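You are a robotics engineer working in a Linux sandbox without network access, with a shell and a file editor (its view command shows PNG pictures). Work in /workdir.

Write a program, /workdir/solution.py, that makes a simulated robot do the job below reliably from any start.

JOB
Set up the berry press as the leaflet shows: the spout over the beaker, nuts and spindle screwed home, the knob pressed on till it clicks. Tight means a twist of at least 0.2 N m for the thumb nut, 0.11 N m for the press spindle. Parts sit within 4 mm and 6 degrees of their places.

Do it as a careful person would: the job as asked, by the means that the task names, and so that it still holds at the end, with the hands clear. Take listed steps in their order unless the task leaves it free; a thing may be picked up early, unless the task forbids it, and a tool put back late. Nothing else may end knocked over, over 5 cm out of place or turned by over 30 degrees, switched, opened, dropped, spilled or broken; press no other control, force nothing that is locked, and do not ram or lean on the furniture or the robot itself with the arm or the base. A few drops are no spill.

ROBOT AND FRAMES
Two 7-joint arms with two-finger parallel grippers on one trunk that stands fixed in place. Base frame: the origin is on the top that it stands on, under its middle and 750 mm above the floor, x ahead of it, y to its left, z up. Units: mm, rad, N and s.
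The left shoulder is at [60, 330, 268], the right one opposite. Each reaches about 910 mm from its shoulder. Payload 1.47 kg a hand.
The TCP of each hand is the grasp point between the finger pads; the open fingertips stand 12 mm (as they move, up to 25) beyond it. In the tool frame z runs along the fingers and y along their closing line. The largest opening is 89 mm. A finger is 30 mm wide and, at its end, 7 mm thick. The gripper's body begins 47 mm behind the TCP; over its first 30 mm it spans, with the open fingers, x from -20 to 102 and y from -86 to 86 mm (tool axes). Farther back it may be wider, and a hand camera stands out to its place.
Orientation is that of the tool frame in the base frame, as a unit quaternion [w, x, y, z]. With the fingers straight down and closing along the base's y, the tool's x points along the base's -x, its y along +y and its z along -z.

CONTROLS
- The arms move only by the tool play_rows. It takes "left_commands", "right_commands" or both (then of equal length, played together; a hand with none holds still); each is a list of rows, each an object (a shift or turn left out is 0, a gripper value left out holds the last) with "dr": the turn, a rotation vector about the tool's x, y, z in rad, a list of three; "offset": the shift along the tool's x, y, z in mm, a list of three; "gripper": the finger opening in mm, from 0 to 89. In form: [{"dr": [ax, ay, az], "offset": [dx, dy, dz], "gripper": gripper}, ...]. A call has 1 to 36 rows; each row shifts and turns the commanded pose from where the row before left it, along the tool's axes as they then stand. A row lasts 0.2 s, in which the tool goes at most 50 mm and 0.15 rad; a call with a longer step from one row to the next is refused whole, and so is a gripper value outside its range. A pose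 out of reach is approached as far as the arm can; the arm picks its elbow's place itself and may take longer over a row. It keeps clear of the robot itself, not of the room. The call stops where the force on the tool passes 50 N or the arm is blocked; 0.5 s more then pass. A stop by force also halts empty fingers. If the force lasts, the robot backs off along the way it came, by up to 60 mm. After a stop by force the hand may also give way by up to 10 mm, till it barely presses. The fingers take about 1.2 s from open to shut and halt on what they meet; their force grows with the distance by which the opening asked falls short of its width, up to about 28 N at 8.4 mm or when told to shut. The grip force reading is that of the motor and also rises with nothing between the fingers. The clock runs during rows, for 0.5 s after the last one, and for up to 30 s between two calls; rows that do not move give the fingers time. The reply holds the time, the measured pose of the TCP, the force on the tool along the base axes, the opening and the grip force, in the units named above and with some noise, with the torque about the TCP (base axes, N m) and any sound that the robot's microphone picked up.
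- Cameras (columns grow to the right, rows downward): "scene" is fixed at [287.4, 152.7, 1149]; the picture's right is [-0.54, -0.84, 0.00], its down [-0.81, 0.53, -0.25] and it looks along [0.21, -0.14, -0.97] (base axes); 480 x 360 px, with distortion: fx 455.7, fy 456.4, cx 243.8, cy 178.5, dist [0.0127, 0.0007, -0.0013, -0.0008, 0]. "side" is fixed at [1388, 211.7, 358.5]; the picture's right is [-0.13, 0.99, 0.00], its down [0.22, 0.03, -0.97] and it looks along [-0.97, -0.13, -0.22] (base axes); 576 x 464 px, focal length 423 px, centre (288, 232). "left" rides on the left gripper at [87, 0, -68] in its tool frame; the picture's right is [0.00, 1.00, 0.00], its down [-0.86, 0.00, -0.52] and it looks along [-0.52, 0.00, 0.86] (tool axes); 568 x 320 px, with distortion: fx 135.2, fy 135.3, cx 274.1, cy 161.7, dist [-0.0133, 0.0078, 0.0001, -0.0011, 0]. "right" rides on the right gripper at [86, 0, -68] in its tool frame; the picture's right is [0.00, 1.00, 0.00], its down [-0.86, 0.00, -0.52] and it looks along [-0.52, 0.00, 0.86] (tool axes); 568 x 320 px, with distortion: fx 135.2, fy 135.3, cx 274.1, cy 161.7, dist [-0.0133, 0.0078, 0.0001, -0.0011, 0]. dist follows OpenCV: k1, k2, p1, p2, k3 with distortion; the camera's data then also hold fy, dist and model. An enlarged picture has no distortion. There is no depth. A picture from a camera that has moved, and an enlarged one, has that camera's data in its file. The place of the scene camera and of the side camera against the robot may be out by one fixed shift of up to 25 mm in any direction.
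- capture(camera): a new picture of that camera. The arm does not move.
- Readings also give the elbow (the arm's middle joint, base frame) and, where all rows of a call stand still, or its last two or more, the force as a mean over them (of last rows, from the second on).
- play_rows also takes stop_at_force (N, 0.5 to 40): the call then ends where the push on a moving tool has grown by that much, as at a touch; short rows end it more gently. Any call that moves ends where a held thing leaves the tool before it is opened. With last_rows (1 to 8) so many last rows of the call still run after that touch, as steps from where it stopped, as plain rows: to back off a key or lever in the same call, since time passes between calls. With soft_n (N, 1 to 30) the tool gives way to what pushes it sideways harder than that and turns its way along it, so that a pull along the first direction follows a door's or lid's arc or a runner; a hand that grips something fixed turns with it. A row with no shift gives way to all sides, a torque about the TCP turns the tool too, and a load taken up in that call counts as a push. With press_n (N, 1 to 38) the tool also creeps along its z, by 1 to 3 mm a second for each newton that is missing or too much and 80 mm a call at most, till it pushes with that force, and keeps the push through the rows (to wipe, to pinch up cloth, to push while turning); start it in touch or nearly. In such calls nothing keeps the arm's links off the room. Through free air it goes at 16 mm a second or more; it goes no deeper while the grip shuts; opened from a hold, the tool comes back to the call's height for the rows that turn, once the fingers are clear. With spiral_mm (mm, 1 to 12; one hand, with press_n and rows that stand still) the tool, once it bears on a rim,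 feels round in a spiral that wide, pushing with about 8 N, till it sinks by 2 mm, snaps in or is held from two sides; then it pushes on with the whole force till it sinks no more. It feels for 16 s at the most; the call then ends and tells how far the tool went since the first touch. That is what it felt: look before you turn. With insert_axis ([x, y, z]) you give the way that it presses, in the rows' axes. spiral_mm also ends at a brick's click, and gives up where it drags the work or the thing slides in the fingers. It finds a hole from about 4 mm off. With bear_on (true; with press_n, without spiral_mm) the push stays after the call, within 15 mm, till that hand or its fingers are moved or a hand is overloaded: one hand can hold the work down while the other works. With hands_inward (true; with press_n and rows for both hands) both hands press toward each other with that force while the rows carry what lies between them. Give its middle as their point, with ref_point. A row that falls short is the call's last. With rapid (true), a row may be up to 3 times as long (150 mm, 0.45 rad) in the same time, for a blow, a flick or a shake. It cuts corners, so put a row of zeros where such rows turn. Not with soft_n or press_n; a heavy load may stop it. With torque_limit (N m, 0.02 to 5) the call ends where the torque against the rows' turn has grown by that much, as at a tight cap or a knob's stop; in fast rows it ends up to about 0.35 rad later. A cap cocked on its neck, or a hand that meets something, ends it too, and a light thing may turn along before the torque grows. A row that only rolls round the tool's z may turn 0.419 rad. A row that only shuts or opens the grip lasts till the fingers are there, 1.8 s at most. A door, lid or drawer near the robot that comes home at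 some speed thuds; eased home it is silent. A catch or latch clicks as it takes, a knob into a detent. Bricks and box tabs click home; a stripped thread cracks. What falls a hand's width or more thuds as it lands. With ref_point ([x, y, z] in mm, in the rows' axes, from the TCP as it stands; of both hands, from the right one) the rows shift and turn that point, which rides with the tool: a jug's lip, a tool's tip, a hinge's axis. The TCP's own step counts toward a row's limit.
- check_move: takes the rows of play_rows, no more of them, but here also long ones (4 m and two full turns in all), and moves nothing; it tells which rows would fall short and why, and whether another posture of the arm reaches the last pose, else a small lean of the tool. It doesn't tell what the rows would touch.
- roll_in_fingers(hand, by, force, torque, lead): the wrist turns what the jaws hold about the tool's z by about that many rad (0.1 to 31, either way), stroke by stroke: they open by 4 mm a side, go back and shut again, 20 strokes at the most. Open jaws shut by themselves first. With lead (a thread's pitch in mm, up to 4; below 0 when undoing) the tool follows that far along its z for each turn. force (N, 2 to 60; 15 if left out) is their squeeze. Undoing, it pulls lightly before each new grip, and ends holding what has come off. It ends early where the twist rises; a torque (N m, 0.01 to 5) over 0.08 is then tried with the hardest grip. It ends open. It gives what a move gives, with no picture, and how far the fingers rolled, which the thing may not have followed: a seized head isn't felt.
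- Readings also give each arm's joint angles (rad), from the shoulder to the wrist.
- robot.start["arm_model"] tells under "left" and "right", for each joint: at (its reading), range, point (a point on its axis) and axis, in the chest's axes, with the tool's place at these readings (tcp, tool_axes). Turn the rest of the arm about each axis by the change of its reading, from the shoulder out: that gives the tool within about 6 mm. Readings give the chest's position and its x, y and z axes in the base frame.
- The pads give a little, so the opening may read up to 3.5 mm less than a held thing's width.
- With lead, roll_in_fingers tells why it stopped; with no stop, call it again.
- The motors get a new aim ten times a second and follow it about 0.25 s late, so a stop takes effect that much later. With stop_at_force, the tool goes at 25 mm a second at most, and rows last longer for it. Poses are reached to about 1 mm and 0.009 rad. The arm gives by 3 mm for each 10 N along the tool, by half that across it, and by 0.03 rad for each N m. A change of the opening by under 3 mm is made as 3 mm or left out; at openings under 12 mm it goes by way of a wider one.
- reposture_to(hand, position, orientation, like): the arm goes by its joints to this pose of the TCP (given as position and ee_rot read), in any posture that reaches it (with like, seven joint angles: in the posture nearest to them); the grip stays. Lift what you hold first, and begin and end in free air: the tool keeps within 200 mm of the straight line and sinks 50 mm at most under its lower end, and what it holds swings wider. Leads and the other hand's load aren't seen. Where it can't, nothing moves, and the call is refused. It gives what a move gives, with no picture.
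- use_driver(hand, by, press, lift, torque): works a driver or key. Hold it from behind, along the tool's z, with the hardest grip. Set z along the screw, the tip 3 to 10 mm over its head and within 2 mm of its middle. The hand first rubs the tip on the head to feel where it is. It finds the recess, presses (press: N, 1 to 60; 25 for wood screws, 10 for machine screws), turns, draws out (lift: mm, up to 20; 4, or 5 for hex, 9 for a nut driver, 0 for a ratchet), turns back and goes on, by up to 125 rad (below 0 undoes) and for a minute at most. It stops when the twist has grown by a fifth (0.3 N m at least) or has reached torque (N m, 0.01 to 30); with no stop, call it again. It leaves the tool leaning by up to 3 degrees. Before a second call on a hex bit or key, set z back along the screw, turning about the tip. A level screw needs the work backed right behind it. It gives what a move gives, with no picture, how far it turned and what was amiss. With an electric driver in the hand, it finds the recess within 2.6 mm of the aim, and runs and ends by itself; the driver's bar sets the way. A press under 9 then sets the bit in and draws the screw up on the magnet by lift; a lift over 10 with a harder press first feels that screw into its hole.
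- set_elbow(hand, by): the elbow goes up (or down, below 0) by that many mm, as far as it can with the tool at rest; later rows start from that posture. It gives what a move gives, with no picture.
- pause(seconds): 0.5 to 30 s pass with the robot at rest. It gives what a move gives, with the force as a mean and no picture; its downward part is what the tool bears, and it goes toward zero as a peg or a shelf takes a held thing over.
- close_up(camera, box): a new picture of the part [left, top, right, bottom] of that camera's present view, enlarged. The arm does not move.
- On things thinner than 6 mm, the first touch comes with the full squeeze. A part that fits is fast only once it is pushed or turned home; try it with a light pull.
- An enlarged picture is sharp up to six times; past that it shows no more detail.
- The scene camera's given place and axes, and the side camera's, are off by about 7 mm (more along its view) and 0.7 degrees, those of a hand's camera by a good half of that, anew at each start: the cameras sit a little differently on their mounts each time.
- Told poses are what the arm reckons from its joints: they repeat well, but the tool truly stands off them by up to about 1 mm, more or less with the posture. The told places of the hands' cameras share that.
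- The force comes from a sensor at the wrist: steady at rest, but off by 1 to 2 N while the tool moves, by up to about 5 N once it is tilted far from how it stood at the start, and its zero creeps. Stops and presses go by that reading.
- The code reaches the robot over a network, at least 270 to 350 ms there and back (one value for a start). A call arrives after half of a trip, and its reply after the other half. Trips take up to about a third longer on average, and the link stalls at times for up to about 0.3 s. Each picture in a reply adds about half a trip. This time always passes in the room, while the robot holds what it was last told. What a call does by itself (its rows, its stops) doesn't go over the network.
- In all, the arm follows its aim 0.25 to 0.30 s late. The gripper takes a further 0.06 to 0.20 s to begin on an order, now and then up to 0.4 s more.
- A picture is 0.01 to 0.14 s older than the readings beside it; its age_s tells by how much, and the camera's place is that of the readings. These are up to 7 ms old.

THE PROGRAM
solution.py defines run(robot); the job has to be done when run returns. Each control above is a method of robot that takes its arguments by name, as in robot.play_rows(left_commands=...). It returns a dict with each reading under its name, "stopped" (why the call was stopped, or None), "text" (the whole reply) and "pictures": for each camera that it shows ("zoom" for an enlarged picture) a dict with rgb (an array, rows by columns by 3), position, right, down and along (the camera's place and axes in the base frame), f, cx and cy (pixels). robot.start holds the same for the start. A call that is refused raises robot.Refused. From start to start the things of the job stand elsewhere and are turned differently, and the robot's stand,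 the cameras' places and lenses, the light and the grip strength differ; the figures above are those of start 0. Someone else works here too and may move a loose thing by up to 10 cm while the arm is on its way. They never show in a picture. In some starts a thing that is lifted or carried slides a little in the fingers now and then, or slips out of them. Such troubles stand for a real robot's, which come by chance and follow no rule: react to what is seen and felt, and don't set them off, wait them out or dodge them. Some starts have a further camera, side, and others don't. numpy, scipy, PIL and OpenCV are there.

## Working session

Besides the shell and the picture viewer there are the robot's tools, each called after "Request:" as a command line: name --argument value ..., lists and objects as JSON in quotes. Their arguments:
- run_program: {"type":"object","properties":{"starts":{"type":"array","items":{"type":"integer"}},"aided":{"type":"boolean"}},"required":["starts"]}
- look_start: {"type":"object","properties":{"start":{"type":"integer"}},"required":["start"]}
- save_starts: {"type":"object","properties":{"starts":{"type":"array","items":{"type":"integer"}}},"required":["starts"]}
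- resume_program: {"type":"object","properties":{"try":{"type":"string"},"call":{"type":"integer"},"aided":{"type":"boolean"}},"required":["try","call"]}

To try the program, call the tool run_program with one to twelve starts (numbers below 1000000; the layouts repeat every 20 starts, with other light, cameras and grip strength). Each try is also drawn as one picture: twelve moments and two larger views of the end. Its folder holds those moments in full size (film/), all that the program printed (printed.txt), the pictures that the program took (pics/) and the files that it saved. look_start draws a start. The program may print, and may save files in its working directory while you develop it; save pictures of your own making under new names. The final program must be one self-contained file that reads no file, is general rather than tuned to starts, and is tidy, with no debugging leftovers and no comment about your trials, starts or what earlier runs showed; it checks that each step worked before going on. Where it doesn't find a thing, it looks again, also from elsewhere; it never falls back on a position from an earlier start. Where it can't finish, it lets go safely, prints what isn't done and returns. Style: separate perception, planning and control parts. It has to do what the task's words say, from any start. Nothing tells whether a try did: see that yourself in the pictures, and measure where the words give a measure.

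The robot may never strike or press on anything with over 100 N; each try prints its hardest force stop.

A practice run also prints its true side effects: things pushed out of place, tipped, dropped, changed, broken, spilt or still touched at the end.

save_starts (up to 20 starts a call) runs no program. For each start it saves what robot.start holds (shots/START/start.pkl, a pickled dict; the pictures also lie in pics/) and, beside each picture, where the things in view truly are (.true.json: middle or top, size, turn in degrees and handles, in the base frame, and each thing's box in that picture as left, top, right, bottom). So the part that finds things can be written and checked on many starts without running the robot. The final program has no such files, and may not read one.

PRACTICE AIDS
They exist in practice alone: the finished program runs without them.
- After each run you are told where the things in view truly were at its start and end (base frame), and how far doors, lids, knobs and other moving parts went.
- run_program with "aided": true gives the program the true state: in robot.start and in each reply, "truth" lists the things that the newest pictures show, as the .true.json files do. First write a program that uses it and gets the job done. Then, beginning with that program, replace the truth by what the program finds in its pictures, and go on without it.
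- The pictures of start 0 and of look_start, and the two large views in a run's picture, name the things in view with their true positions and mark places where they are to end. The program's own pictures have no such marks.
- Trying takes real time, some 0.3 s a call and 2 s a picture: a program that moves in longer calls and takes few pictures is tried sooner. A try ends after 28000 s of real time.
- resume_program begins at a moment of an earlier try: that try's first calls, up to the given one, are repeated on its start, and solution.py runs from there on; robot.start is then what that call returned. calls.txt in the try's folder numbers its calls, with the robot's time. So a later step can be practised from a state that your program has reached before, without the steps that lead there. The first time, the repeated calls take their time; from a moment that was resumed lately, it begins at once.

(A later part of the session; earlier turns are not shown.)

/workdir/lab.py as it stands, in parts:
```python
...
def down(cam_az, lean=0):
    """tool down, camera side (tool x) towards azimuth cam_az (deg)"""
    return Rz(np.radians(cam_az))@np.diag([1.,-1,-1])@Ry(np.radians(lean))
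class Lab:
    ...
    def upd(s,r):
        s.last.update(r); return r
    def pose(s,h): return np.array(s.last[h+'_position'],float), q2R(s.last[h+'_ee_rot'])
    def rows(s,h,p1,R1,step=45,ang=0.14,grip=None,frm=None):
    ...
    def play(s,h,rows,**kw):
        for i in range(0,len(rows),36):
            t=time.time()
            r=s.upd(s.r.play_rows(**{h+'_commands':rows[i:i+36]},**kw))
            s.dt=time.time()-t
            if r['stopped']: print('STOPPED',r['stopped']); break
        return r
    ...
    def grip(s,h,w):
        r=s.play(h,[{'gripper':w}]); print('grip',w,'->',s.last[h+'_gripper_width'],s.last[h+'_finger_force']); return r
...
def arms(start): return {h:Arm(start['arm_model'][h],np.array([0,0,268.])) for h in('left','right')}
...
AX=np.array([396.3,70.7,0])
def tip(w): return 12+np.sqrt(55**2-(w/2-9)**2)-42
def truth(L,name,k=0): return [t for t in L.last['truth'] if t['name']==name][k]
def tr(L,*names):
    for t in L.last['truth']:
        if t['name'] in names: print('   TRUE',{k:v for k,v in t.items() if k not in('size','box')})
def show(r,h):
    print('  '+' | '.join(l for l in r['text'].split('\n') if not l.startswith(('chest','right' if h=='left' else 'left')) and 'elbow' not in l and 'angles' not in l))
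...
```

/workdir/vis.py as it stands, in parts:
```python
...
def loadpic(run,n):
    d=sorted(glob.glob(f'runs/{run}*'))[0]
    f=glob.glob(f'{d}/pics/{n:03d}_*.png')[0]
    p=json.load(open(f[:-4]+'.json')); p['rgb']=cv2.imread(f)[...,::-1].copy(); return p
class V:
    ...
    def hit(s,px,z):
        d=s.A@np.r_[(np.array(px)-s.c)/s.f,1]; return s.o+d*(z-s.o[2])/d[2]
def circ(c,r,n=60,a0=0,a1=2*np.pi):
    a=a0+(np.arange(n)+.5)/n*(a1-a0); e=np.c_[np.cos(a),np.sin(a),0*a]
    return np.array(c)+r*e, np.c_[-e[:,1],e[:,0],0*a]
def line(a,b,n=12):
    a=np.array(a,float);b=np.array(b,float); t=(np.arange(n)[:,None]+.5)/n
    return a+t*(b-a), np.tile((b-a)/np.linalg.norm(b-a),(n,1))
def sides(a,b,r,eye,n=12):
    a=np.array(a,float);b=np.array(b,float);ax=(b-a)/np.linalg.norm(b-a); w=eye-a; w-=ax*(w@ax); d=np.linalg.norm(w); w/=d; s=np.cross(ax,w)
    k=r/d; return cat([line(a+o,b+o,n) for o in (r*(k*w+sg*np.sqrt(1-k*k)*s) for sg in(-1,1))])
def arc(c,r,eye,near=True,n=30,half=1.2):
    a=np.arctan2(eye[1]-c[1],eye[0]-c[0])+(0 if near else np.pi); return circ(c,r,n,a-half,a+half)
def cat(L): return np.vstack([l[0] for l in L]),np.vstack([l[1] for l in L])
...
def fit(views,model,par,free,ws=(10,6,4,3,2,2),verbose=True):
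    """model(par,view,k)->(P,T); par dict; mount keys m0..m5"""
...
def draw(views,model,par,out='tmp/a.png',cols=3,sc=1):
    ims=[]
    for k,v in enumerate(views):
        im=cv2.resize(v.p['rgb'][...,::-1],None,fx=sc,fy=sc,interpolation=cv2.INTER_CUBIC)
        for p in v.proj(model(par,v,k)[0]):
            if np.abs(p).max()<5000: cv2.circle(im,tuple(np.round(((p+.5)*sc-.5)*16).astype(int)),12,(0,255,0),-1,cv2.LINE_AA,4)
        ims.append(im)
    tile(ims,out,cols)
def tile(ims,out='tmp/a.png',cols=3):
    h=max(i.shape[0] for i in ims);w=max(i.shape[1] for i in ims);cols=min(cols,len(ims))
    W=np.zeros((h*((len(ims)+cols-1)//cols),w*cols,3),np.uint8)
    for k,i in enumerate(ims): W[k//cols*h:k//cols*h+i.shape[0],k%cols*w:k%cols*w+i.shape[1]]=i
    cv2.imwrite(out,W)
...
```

View /workdir/tmp/a.png

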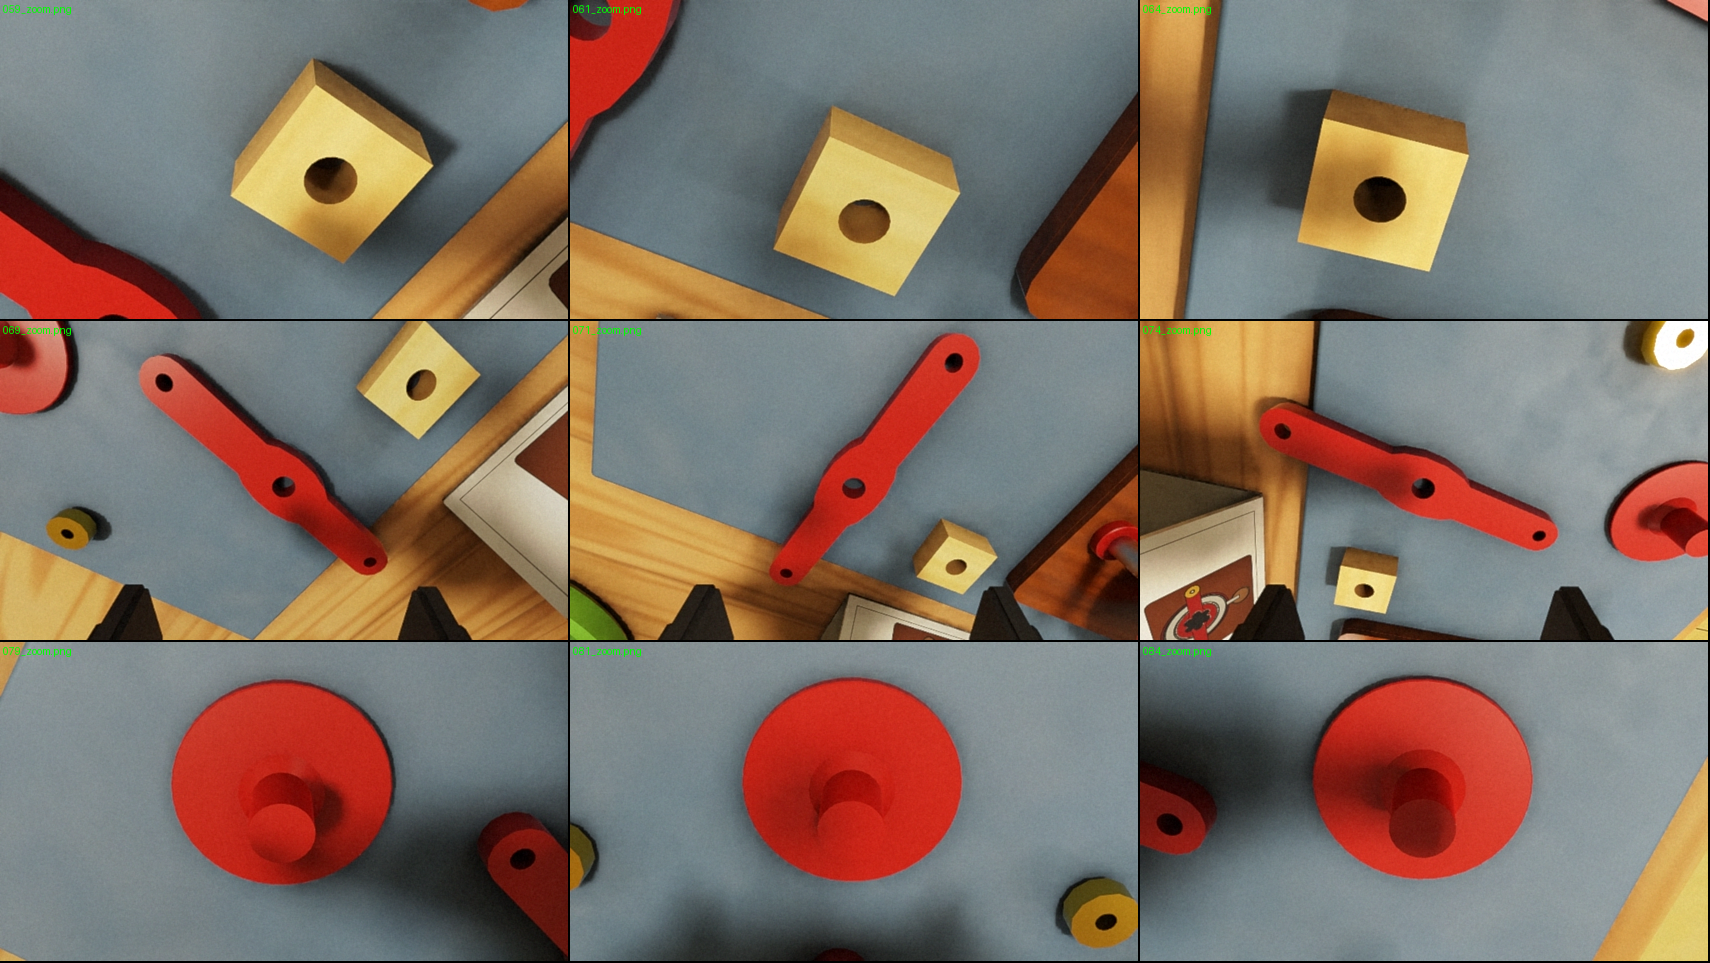

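```bash
cd /workdir; cat > m4.py <<'E'
from vis import *
ML=dict(m0=.74,m1=-6.,m2=1.02,m3=-7.08,m4=-2.04,m5=-2.1);MR=dict(m0=-2.46,m1=.35,m2=-1.42,m3=3.98,m4=-1.05,m5=4.66)
ims=[]
def go(run,MM,ns,model,p,first=('x','y'),ws=(5,4,3,2,2)):
    vs=[V(loadpic(run,n)) for n in ns]; free=list(p); p.update(MM)
    p=fit(vs,model,p,list(first),ws=(10,8,6,4),verbose=False)
    p=fit(vs,model,p,free,ws=ws); draw(vs,model,p,'tmp/t.png'); ims.append(cv2.imread('tmp/t.png')); return p,vs
def C(p,z): return np.array([p['x'],p['y'],z])
def D(a): return np.array([np.cos(np.radians(a)),np.sin(np.radians(a)),0])
def block(p,v,k):
    L=[circ(C(p,p['z']),p['r'],30)]
    for i in range(4):
        d=D(p['yaw']+90*i);e=np.cross(Z,d);L.append(line(C(p,p['z'])+d*p['h']-e*18,C(p,p['z'])+d*p['h']+e*18))
    return cat(L)
v=V(loadpic('005',59),np.array(list(ML.values())));b=v.hit((330,180),34);print(b)
p,_=go('005',ML,(59,61,64),block,dict(x=b[0],y=b[1],z=34,r=7,h=20,yaw=45))
o=C(p,0)-[396.3,70.7,0];print('block uv',o@D(45),o@D(135))
def beam(p,v,k):
    c=C(p,p['z']);d=D(p['yaw']);e=np.cross(Z,d);L=[circ(c,p['rc'],20)];a=np.radians(p['yaw'])
    for s in(-1,1):
        L+=[circ(c+s*d*p['h'],p['rh'],16),circ(c+s*d*p['h'],p['re'],14,a+(s<0)*np.pi-1.5,a+(s<0)*np.pi+1.5)]
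        for t in(-1,1): L.append(line(c+s*d*32+t*e*p['w'],c+s*d*86+t*e*p['w']))
        t=np.linspace(-.75,.75,14); L.append((c+np.outer(np.sin(t)*p['ea'],d)+s*np.outer(np.cos(t)*p['eb'],e),np.outer(np.cos(t)*p['ea'],d)-s*np.outer(np.sin(t)*p['eb'],e)))
    return cat(L)
go('005',ML,(69,71,74),beam,dict(x=549,y=286,z=26,yaw=126,rc=6.2,h=88,rh=4.6,re=13,w=13,ea=32,eb=19.5),('x','y','yaw'))
def plate(p,v,k): return cat([circ(C(p,p['z']),p['r'],60),circ(C(p,p['zt']),p['rh'],30),sides(C(p,26),C(p,47),p['rh'],v.o),arc(C(p,p['zc']),p['rh'],v.o),arc(C(p,p['z']),p['rc'],v.o)])
go('005',ML,(79,81,84),plate,dict(x=686,y=177,z=18,r=40,zt=48,rh=10,zc=23,rc=15))
def spindle(p,v,k):
    a=D(p['yaw'])*np.cos(np.radians(p['el']))+Z*np.sin(np.radians(p['el']));c=C(p,p['z']);s=np.cross(Z,D(p['yaw']));n=np.cross(a,s)
    L=[sides(c-a*42,c-a*3,p['rt'],v.o,20),sides(c+a*(p['hl']+3),c+a*(p['hl']+10),p['rp'],v.o,8)]
    cor=[(s*np.cos(t)+n*np.sin(t))*p['R'] for t in np.arange(7)*np.pi/3]
    for i in range(6):
        m=cor[i]+cor[i+1]
        if m@(v.o-c-m/2)>0:
            L+=[line(c+cor[i],c+cor[i]+a*p['hl'],6),line(c+cor[i+1],c+cor[i+1]+a*p['hl'],6),line(c+cor[i],c+cor[i+1],6),line(c+cor[i]+a*p['hl'],c+cor[i+1]+a*p['hl'],6)]
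    t=np.cross(a,v.o-c);t/=np.linalg.norm(t)
    for e,r,sg in ((-p['lt'],4,-1),(p['hl']+p['lp'],3.5,1)):
        m=np.cross(t,a)*(1 if sg*a@(v.o-c)<0 else -1); m*=np.sign(m@(v.o-c))*(1 if sg*a@(v.o-c)<0 else -1); L.append(line(c+a*e+m*r-t*1.5,c+a*e+m*r+t*1.5,4))
    return cat(L)
go('004',MR,(80,82,85),spindle,dict(x=568.5,y=9.3,z=22.6,yaw=1,el=5,rt=5.8,rp=5,R=12.7,hl=18,lt=46,lp=13),('x','y','yaw'),ws=(6,5,4,3,2,2))
tile(ims,'tmp/a.png',1)
E
python3 m4.py
```

```text
[470.66 237.02  34.  ]
{'x': 470.46, 'y': 237.25, 'z': 34.11, 'r': 7.35, 'h': 20.09, 'yaw': 44.73} rms 0.17233684570383004 inl 1.0
block uv 170.21262962971494 65.32785444738086
{'x': 548.7, 'y': 285.94, 'z': 25.49, 'yaw': 125.33, 'rc': 7.12, 'h': 88.26, 'rh': 4.32, 're': 12.65, 'w': 13.03, 'ea': 35.71, 'eb': 19.73} rms 0.23746221110335622 inl 0.9892933618843683
{'x': 686.03, 'y': 177.09, 'z': 17.04, 'r': 40.5, 'zt': 47.67, 'rh': 10.98, 'zc': 23.14, 'rc': 15.62} rms 0.21505147719136025 inl 0.9360824742268041
{'x': 568.11, 'y': 9.35, 'z': 22.15, 'yaw': 1.66, 'el': 5.59, 'rt': 5.95, 'rp': 5.01, 'R': 13.26, 'hl': 18.23, 'lt': 46.14, 'lp': 12.97} rms 0.2628914585883756 inl 0.8151260504201681
```

View /workdir/tmp/a.png

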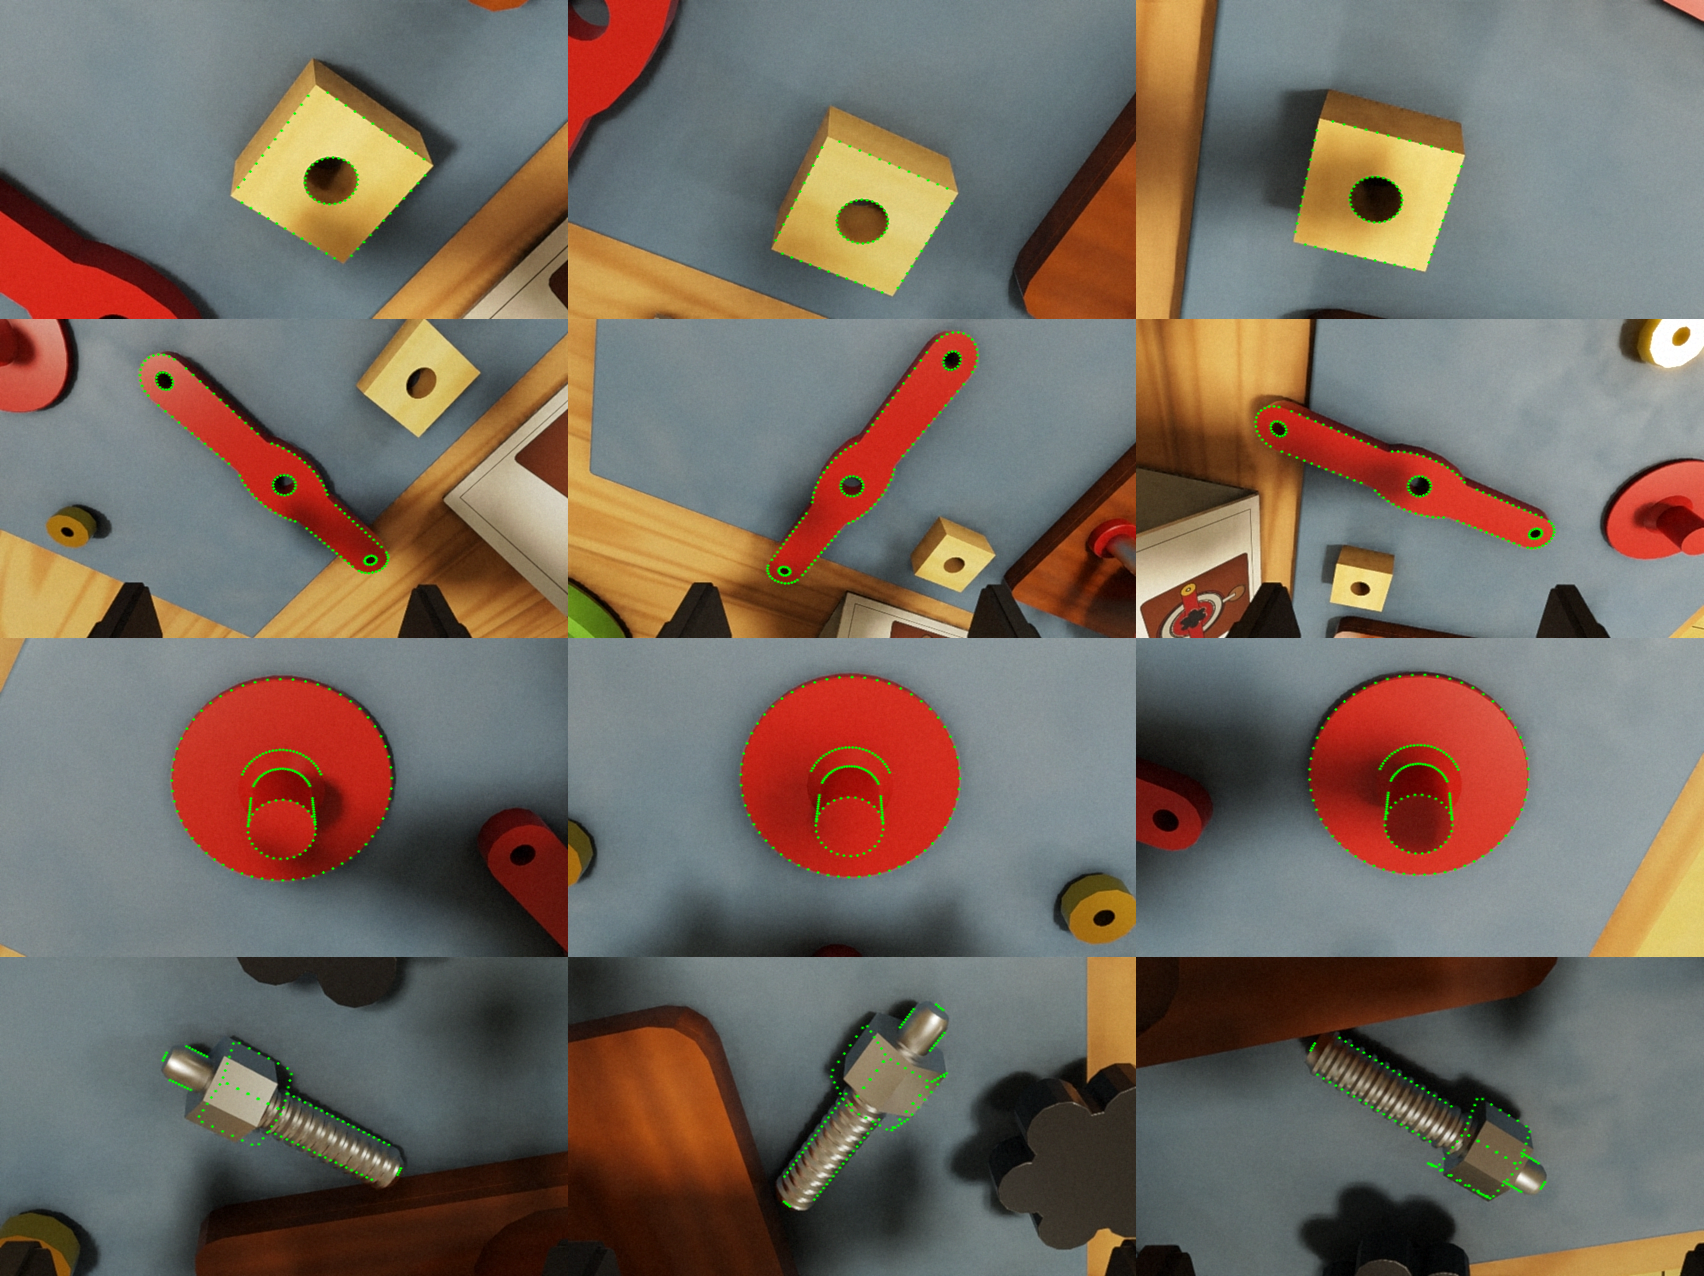

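```bash
cd /workdir; sed -i "s/dict(x=568.5,y=9.3,z=22.6,yaw=1,el=5,rt=5.8,rp=5,R=12.7,hl=18,lt=46,lp=13)/dict(x=572,y=9.4,z=22.8,yaw=1.6,el=5.5,rt=5.8,rp=5,R=12.7,hl=16,lt=50,lp=11)/; s/^tile(ims,/tile(ims[-1:],/" m4.py; python3 m4.py | tail -1
cat >> lab.py <<'E'
class Lab2(Lab):
    """tracks the commanded pose"""
    def __init__(s,robot):
        super().__init__(robot); s.cmd={h:s.pose(h) for h in('left','right')}
        import pickle; s.fixed=pickle.load(open('/workdir/shots/0/start.pkl','rb'))['pictures']
    def move(s,h,p,R=None,step=45,ang=.14,grip=None,**kw):
        if R is None: R=s.cmd[h][1]
        p=np.array(p,float)
        r=s.play(h,s.rows(h,p,R,step,ang,grip,frm=s.cmd[h]),**kw)
        p1,R1=s.pose(h); s.cmd[h]=(p1,R) if r['stopped'] else (p,R)
        print(h,'at',p1,'err',p1-p,'rot',Rot.from_matrix(R1@R.T).as_rotvec()*1000,'F',s.last[h+'_ft_force'],'w',s.last[h+'_gripper_width'],'t',s.last['time_s'])
        return r
    def go(s,A,h,p,R):
        go(s,A,h,p,R); s.cmd[h]=(np.array(p,float),R)
    def zoom(s,cam,P,rad):
        r=super().zoom(cam,P,rad)
        if cam in s.cmd:
            p,R=s.pose(cam); z=r['pictures']['zoom']; print('  cam in tool',R.T@(z['position']-p),(R.T@z['right'])*1000,(R.T@z['along'])*1000)
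        if 'truth' in r: s.last['truth']=r['truth']
        return r
    def sync(s,h): s.cmd[h]=(s.pose(h)[0],s.cmd[h][1])
def model0():
    import pickle; return arms(pickle.load(open('/workdir/shots/0/start.pkl','rb')))
E
cat > solution.py <<'E'
import os,sys,time
sys.path.insert(0,'/workdir')
from lab import *
def run(robot):
    L=Lab2(robot);A=model0();h='left'
    def pick(P,az,w0,w,name):
        P=np.array(P,float);R=down(az)
        L.go(A,h,[P[0],P[1],300],R); L.move(h,P+Z*60,R,grip=w0)
        L.move(h,P,R,step=15); L.grip(h,w)
        L.move(h,P+Z*6,R,step=2); L.zoom('side',P-Z*20,75); tr(L,name)
        L.move(h,P+Z*40,R,step=8); show(L.upd(robot.pause(seconds=1)),h);  L.zoom(h,P+Z*25,75); tr(L,name); L.move(h,[P[0],P[1],300],R)
    def place(P,az,w0,name,up=12):
        P=np.array(P,float);R=down(az)
        L.go(A,h,[P[0],P[1],300],R); L.move(h,P+Z*up,R)
        L.zoom(h,P+Z*-15,75); L.zoom('side',P-Z*20,75); tr(L,name)
        show(L.move(h,P-Z*8,R,step=2,stop_at_force=7),h); L.zoom(h,P+Z*-15,75); tr(L,name)
        L.grip(h,w0); L.move(h,[P[0],P[1],300],R); L.zoom('side',P-Z*20,75); tr(L,name)
    pick(np.array([479,-131,0])+VV*42.1+Z*(52.5+tip(6)),-135,24,0,'currant basket'); place(AX+VV*42.1+Z*(75+40.5+tip(6)),-135,20,'currant basket')
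    L.go(A,h,[686,177,300],down(-45)); L.zoom(h,[686,177,20],150); c=truth(L,'pressing plate')['centre']
    if np.hypot(c[0]-60,c[1]-330)>715: return
    pick([c[0],c[1],12+16+tip(22)],-45,50,0,'pressing plate'); place(AX+Z*(113+16+tip(22)),-45,36,'pressing plate',up=30)
    L.go(A,h,[549,286,300],down(-54.4)); L.zoom(h,[549,286,20],150); tr(L,'cross beam')
    pick([548.7,285.9,13.5+tip(39)],-54.4,64,0,'cross beam'); place(AX+Z*(161.6+1.5+tip(39)),44.73,56,'cross beam',up=32)
E
sed -n 104,110p runs/005_start0/calls.txt
```

```text
{'x': 571.89, 'y': 9.46, 'z': 22.56, 'yaw': 1.67, 'el': 5.58, 'rt': 5.94, 'rp': 5.01, 'R': 13.32, 'hl': 16.35, 'lt': 49.94, 'lp': 11.06} rms 0.2497911430082767 inl 0.7298387096774194
104 151.7 s close_up
105 154.4 s play_rows
106 154.7 s close_up
107 156.3 s play_rows
108 158.1 s play_rows
109 158.4 s close_up
110 162.8 s reposture_to
```

Request:
resume_program --try "005_start0" --call 108 --aided true

```text
start 0: the program ran to its end; ended at 251 s after 61 calls; force stops 0; side effects: none; picture: runs/006_start0/film.png
truly, at the start (base frame, mm): juice beaker middle [366.0, -248.0, 32.0], turned -33.0 degrees; juice pan middle [245.0, -53.0, 24.0], turned -135.0 degrees; currant basket middle [479.0, -131.0, 42.0], turned -125.0 degrees; pressing plate middle [686.0, 177.0, 30.0], turned -23.0 degrees; cross beam middle [549.0, 286.0, 19.0], turned 126.0 degrees; thumb nut middle [602.0, 98.0, 20.0], turned 153.0 degrees; thumb nut middle [701.0, 295.0, 20.0], turned 25.0 degrees; press spindle middle [561.0, 8.0, 22.0], turned 91.0 degrees; star knob middle [590.0, -52.0, 25.0], turned -42.0 degrees; nutcracker lever middle [190.0, 723.0, 218.0], turned to 95.0 degrees (shut 95.0, open 0.0); spinner lid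 middle [503.0, 649.0, 156.0], turned to -0.0 degrees (shut 0.0, open 100.0); spinner basket middle [499.0, 654.0, 80.0], turned to -0.0 degrees (shut 0.0, open 360.0); salad spinner middle [500.0, 667.0, 79.0], turned 45.0 degrees; nutcracker middle [269.0, 828.0, 41.0], turned 143.0 degrees; walnut middle [90.0, 674.0, 20.0], turned 46.0 degrees; walnut middle [62.0, 650.0, 20.0], turned 47.0 degrees
truly, at the end (base frame, mm): juice beaker middle [464.0, 3.0, 44.0], turned -32.0 degrees; juice pan middle [407.0, 59.0, 84.0], turned 46.0 degrees; currant basket middle [477.0, -128.0, 42.0], turned -124.0 degrees; pressing plate middle [742.0, 201.0, 30.0], turned -21.0 degrees; cross beam middle [397.0, 71.0, 169.0], turned -135.0 degrees; thumb nut middle [602.0, 98.0, 20.0], turned 153.0 degrees; thumb nut middle [701.0, 295.0, 20.0], turned 25.0 degrees; press spindle middle [561.0, 8.0, 22.0], turned 91.0 degrees; star knob middle [590.0, -52.0, 25.0], turned -42.0 degrees; press stand middle [414.0, 53.0, 101.0], turned 45.0 degrees; press work board middle [435.0, 32.0, 17.0], turned 45.0 degrees; press leaflet middle [226.0, 242.0, 133.0], turned 46.0 degrees
truly, parts that move: nutcracker lever turns from 95 (shut) to 0 (open) degrees: 95 at the start, 95 to 95 on the way, 95 at the end; spinner lid turns from 0 (shut) to 100 (open) degrees: -0 at the start, -0 to -0 on the way, -0 at the end; spinner basket turns from 0 (shut) to 360 (open) degrees: -0 at the start, -0 to -0 on the way, -0 at the end
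': 'cross beam', 'centre': [549.0, 285.0, 25.0], 'yaw': 126.0, 'tilt': 0, 'foot_top_z': [18.0, 32.0]}
left at [548.3 286.   77.4] err [-0.4   0.1  -0.09] rot [ 1.78 -0.91  2.49] F [-0.6, -0.3, -1.5] w 39.3 t 232.9
  time_s: 234.7 | left_position: [548.3, 286.1, 77.1] | left_ee_rot: [-0.001, 0.89, -0.456, 0.0] | left_ft_force: [-0.3, -0.4, -1.6] | left_mean force: [-0.37, -0.31, -1.55] | left_ft_torque: [0.06, -0.05, -0.01] | left_gripper_width: 39.3 | left_finger_force: 27.7
  cam in tool [ 87.22  -0.02 -68.78] [ -2.5  999.99   0.72] [-519.49   -1.94  854.48]
   TRUE {'name': 'cross beam', 'centre': [549.0, 286.0, 59.0], 'yaw': 126.0, 'tilt': 0, 'foot_top_z': [51.0, 66.0]}
left at [548.3 286.3 299.6] err [-0.4  0.4 -0.4] rot [ 1.78 -0.91  2.49] F [-0.2, -0.3, -1.6] w 39.3 t 237.2
ik [ 0.66 -0.18  0.    2.03  0.    1.29  1.44] 5.889668447413019e-06 1.9909631441619684e-08
reposture None [396.1, 70.8, 299.9] [0.635, -0.185, 0.017, 2.032, 0.007, 1.293, 1.429] 240.8 7.2943902015686035
left at [396.5  70.4 219.5] err [ 0.2  -0.3   0.41] rot [-2.61  1.09 -2.95] F [-0.3, -0.5, -1.7] w 39.3 t 242.0
  cam in tool [ 86.23   0.12 -68.33] [ -1.03 999.96   1.3 ] [-516.73   -1.69  856.15]
   TRUE {'name': 'cross beam', 'centre': [396.0, 71.0, 201.0], 'yaw': -136.0, 'tilt': 0, 'foot_top_z': [193.0, 208.0]}
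STOPPED stopped in row 19 (left hand): the force on the tool changed by as much as was asked; the commanded pose now lies on the row's line, as far along as the tool got
left at [396.5  70.7 187.8] err [0.2  0.   8.71] rot [-2.61  1.09 -2.95] F [-0.7, -0.5, -2.0] w 39.3 t 247.4
  time_s: 247.4 | left_position: [396.5, 70.7, 187.8] | left_ee_rot: [0.001, 0.925, 0.379, -0.001] | left_ft_force: [-0.7, -0.5, -2.0] | left_ft_torque: [0.08, -0.1, 0.0] | left_gripper_width: 39.3 | left_finger_force: 27.6 | left joints allow a turn about the tool's z of: [4.538, -1.571] | stopped in row 19 (left hand): the force on the tool changed by as much as was asked; the commanded pose now lies on the row's line, as far along as the tool got
  cam in tool [ 86.52   0.4  -68.73] [  -0.96 1000.03    1.5 ] [-516.95   -1.76  855.95]
   TRUE {'name': 'cross beam', 'centre': [397.0, 71.0, 169.0], 'yaw': -135.0, 'tilt': 0, 'foot_top_z': [162.0, 176.0]}
grip 56 -> 56.1 0.0
left at [395.8  71.1 299.5] err [-0.5  0.4 -0.5] rot [-2.61  1.09 -2.95] F [-0.6, -0.2, 0.2] w 56.1 t 250.7
   TRUE {'name': 'cross beam', 'centre': [397.0, 71.0, 169.0], 'yaw': -135.0, 'tilt': 0, 'foot_top_z': [162.0, 176.0]}
```

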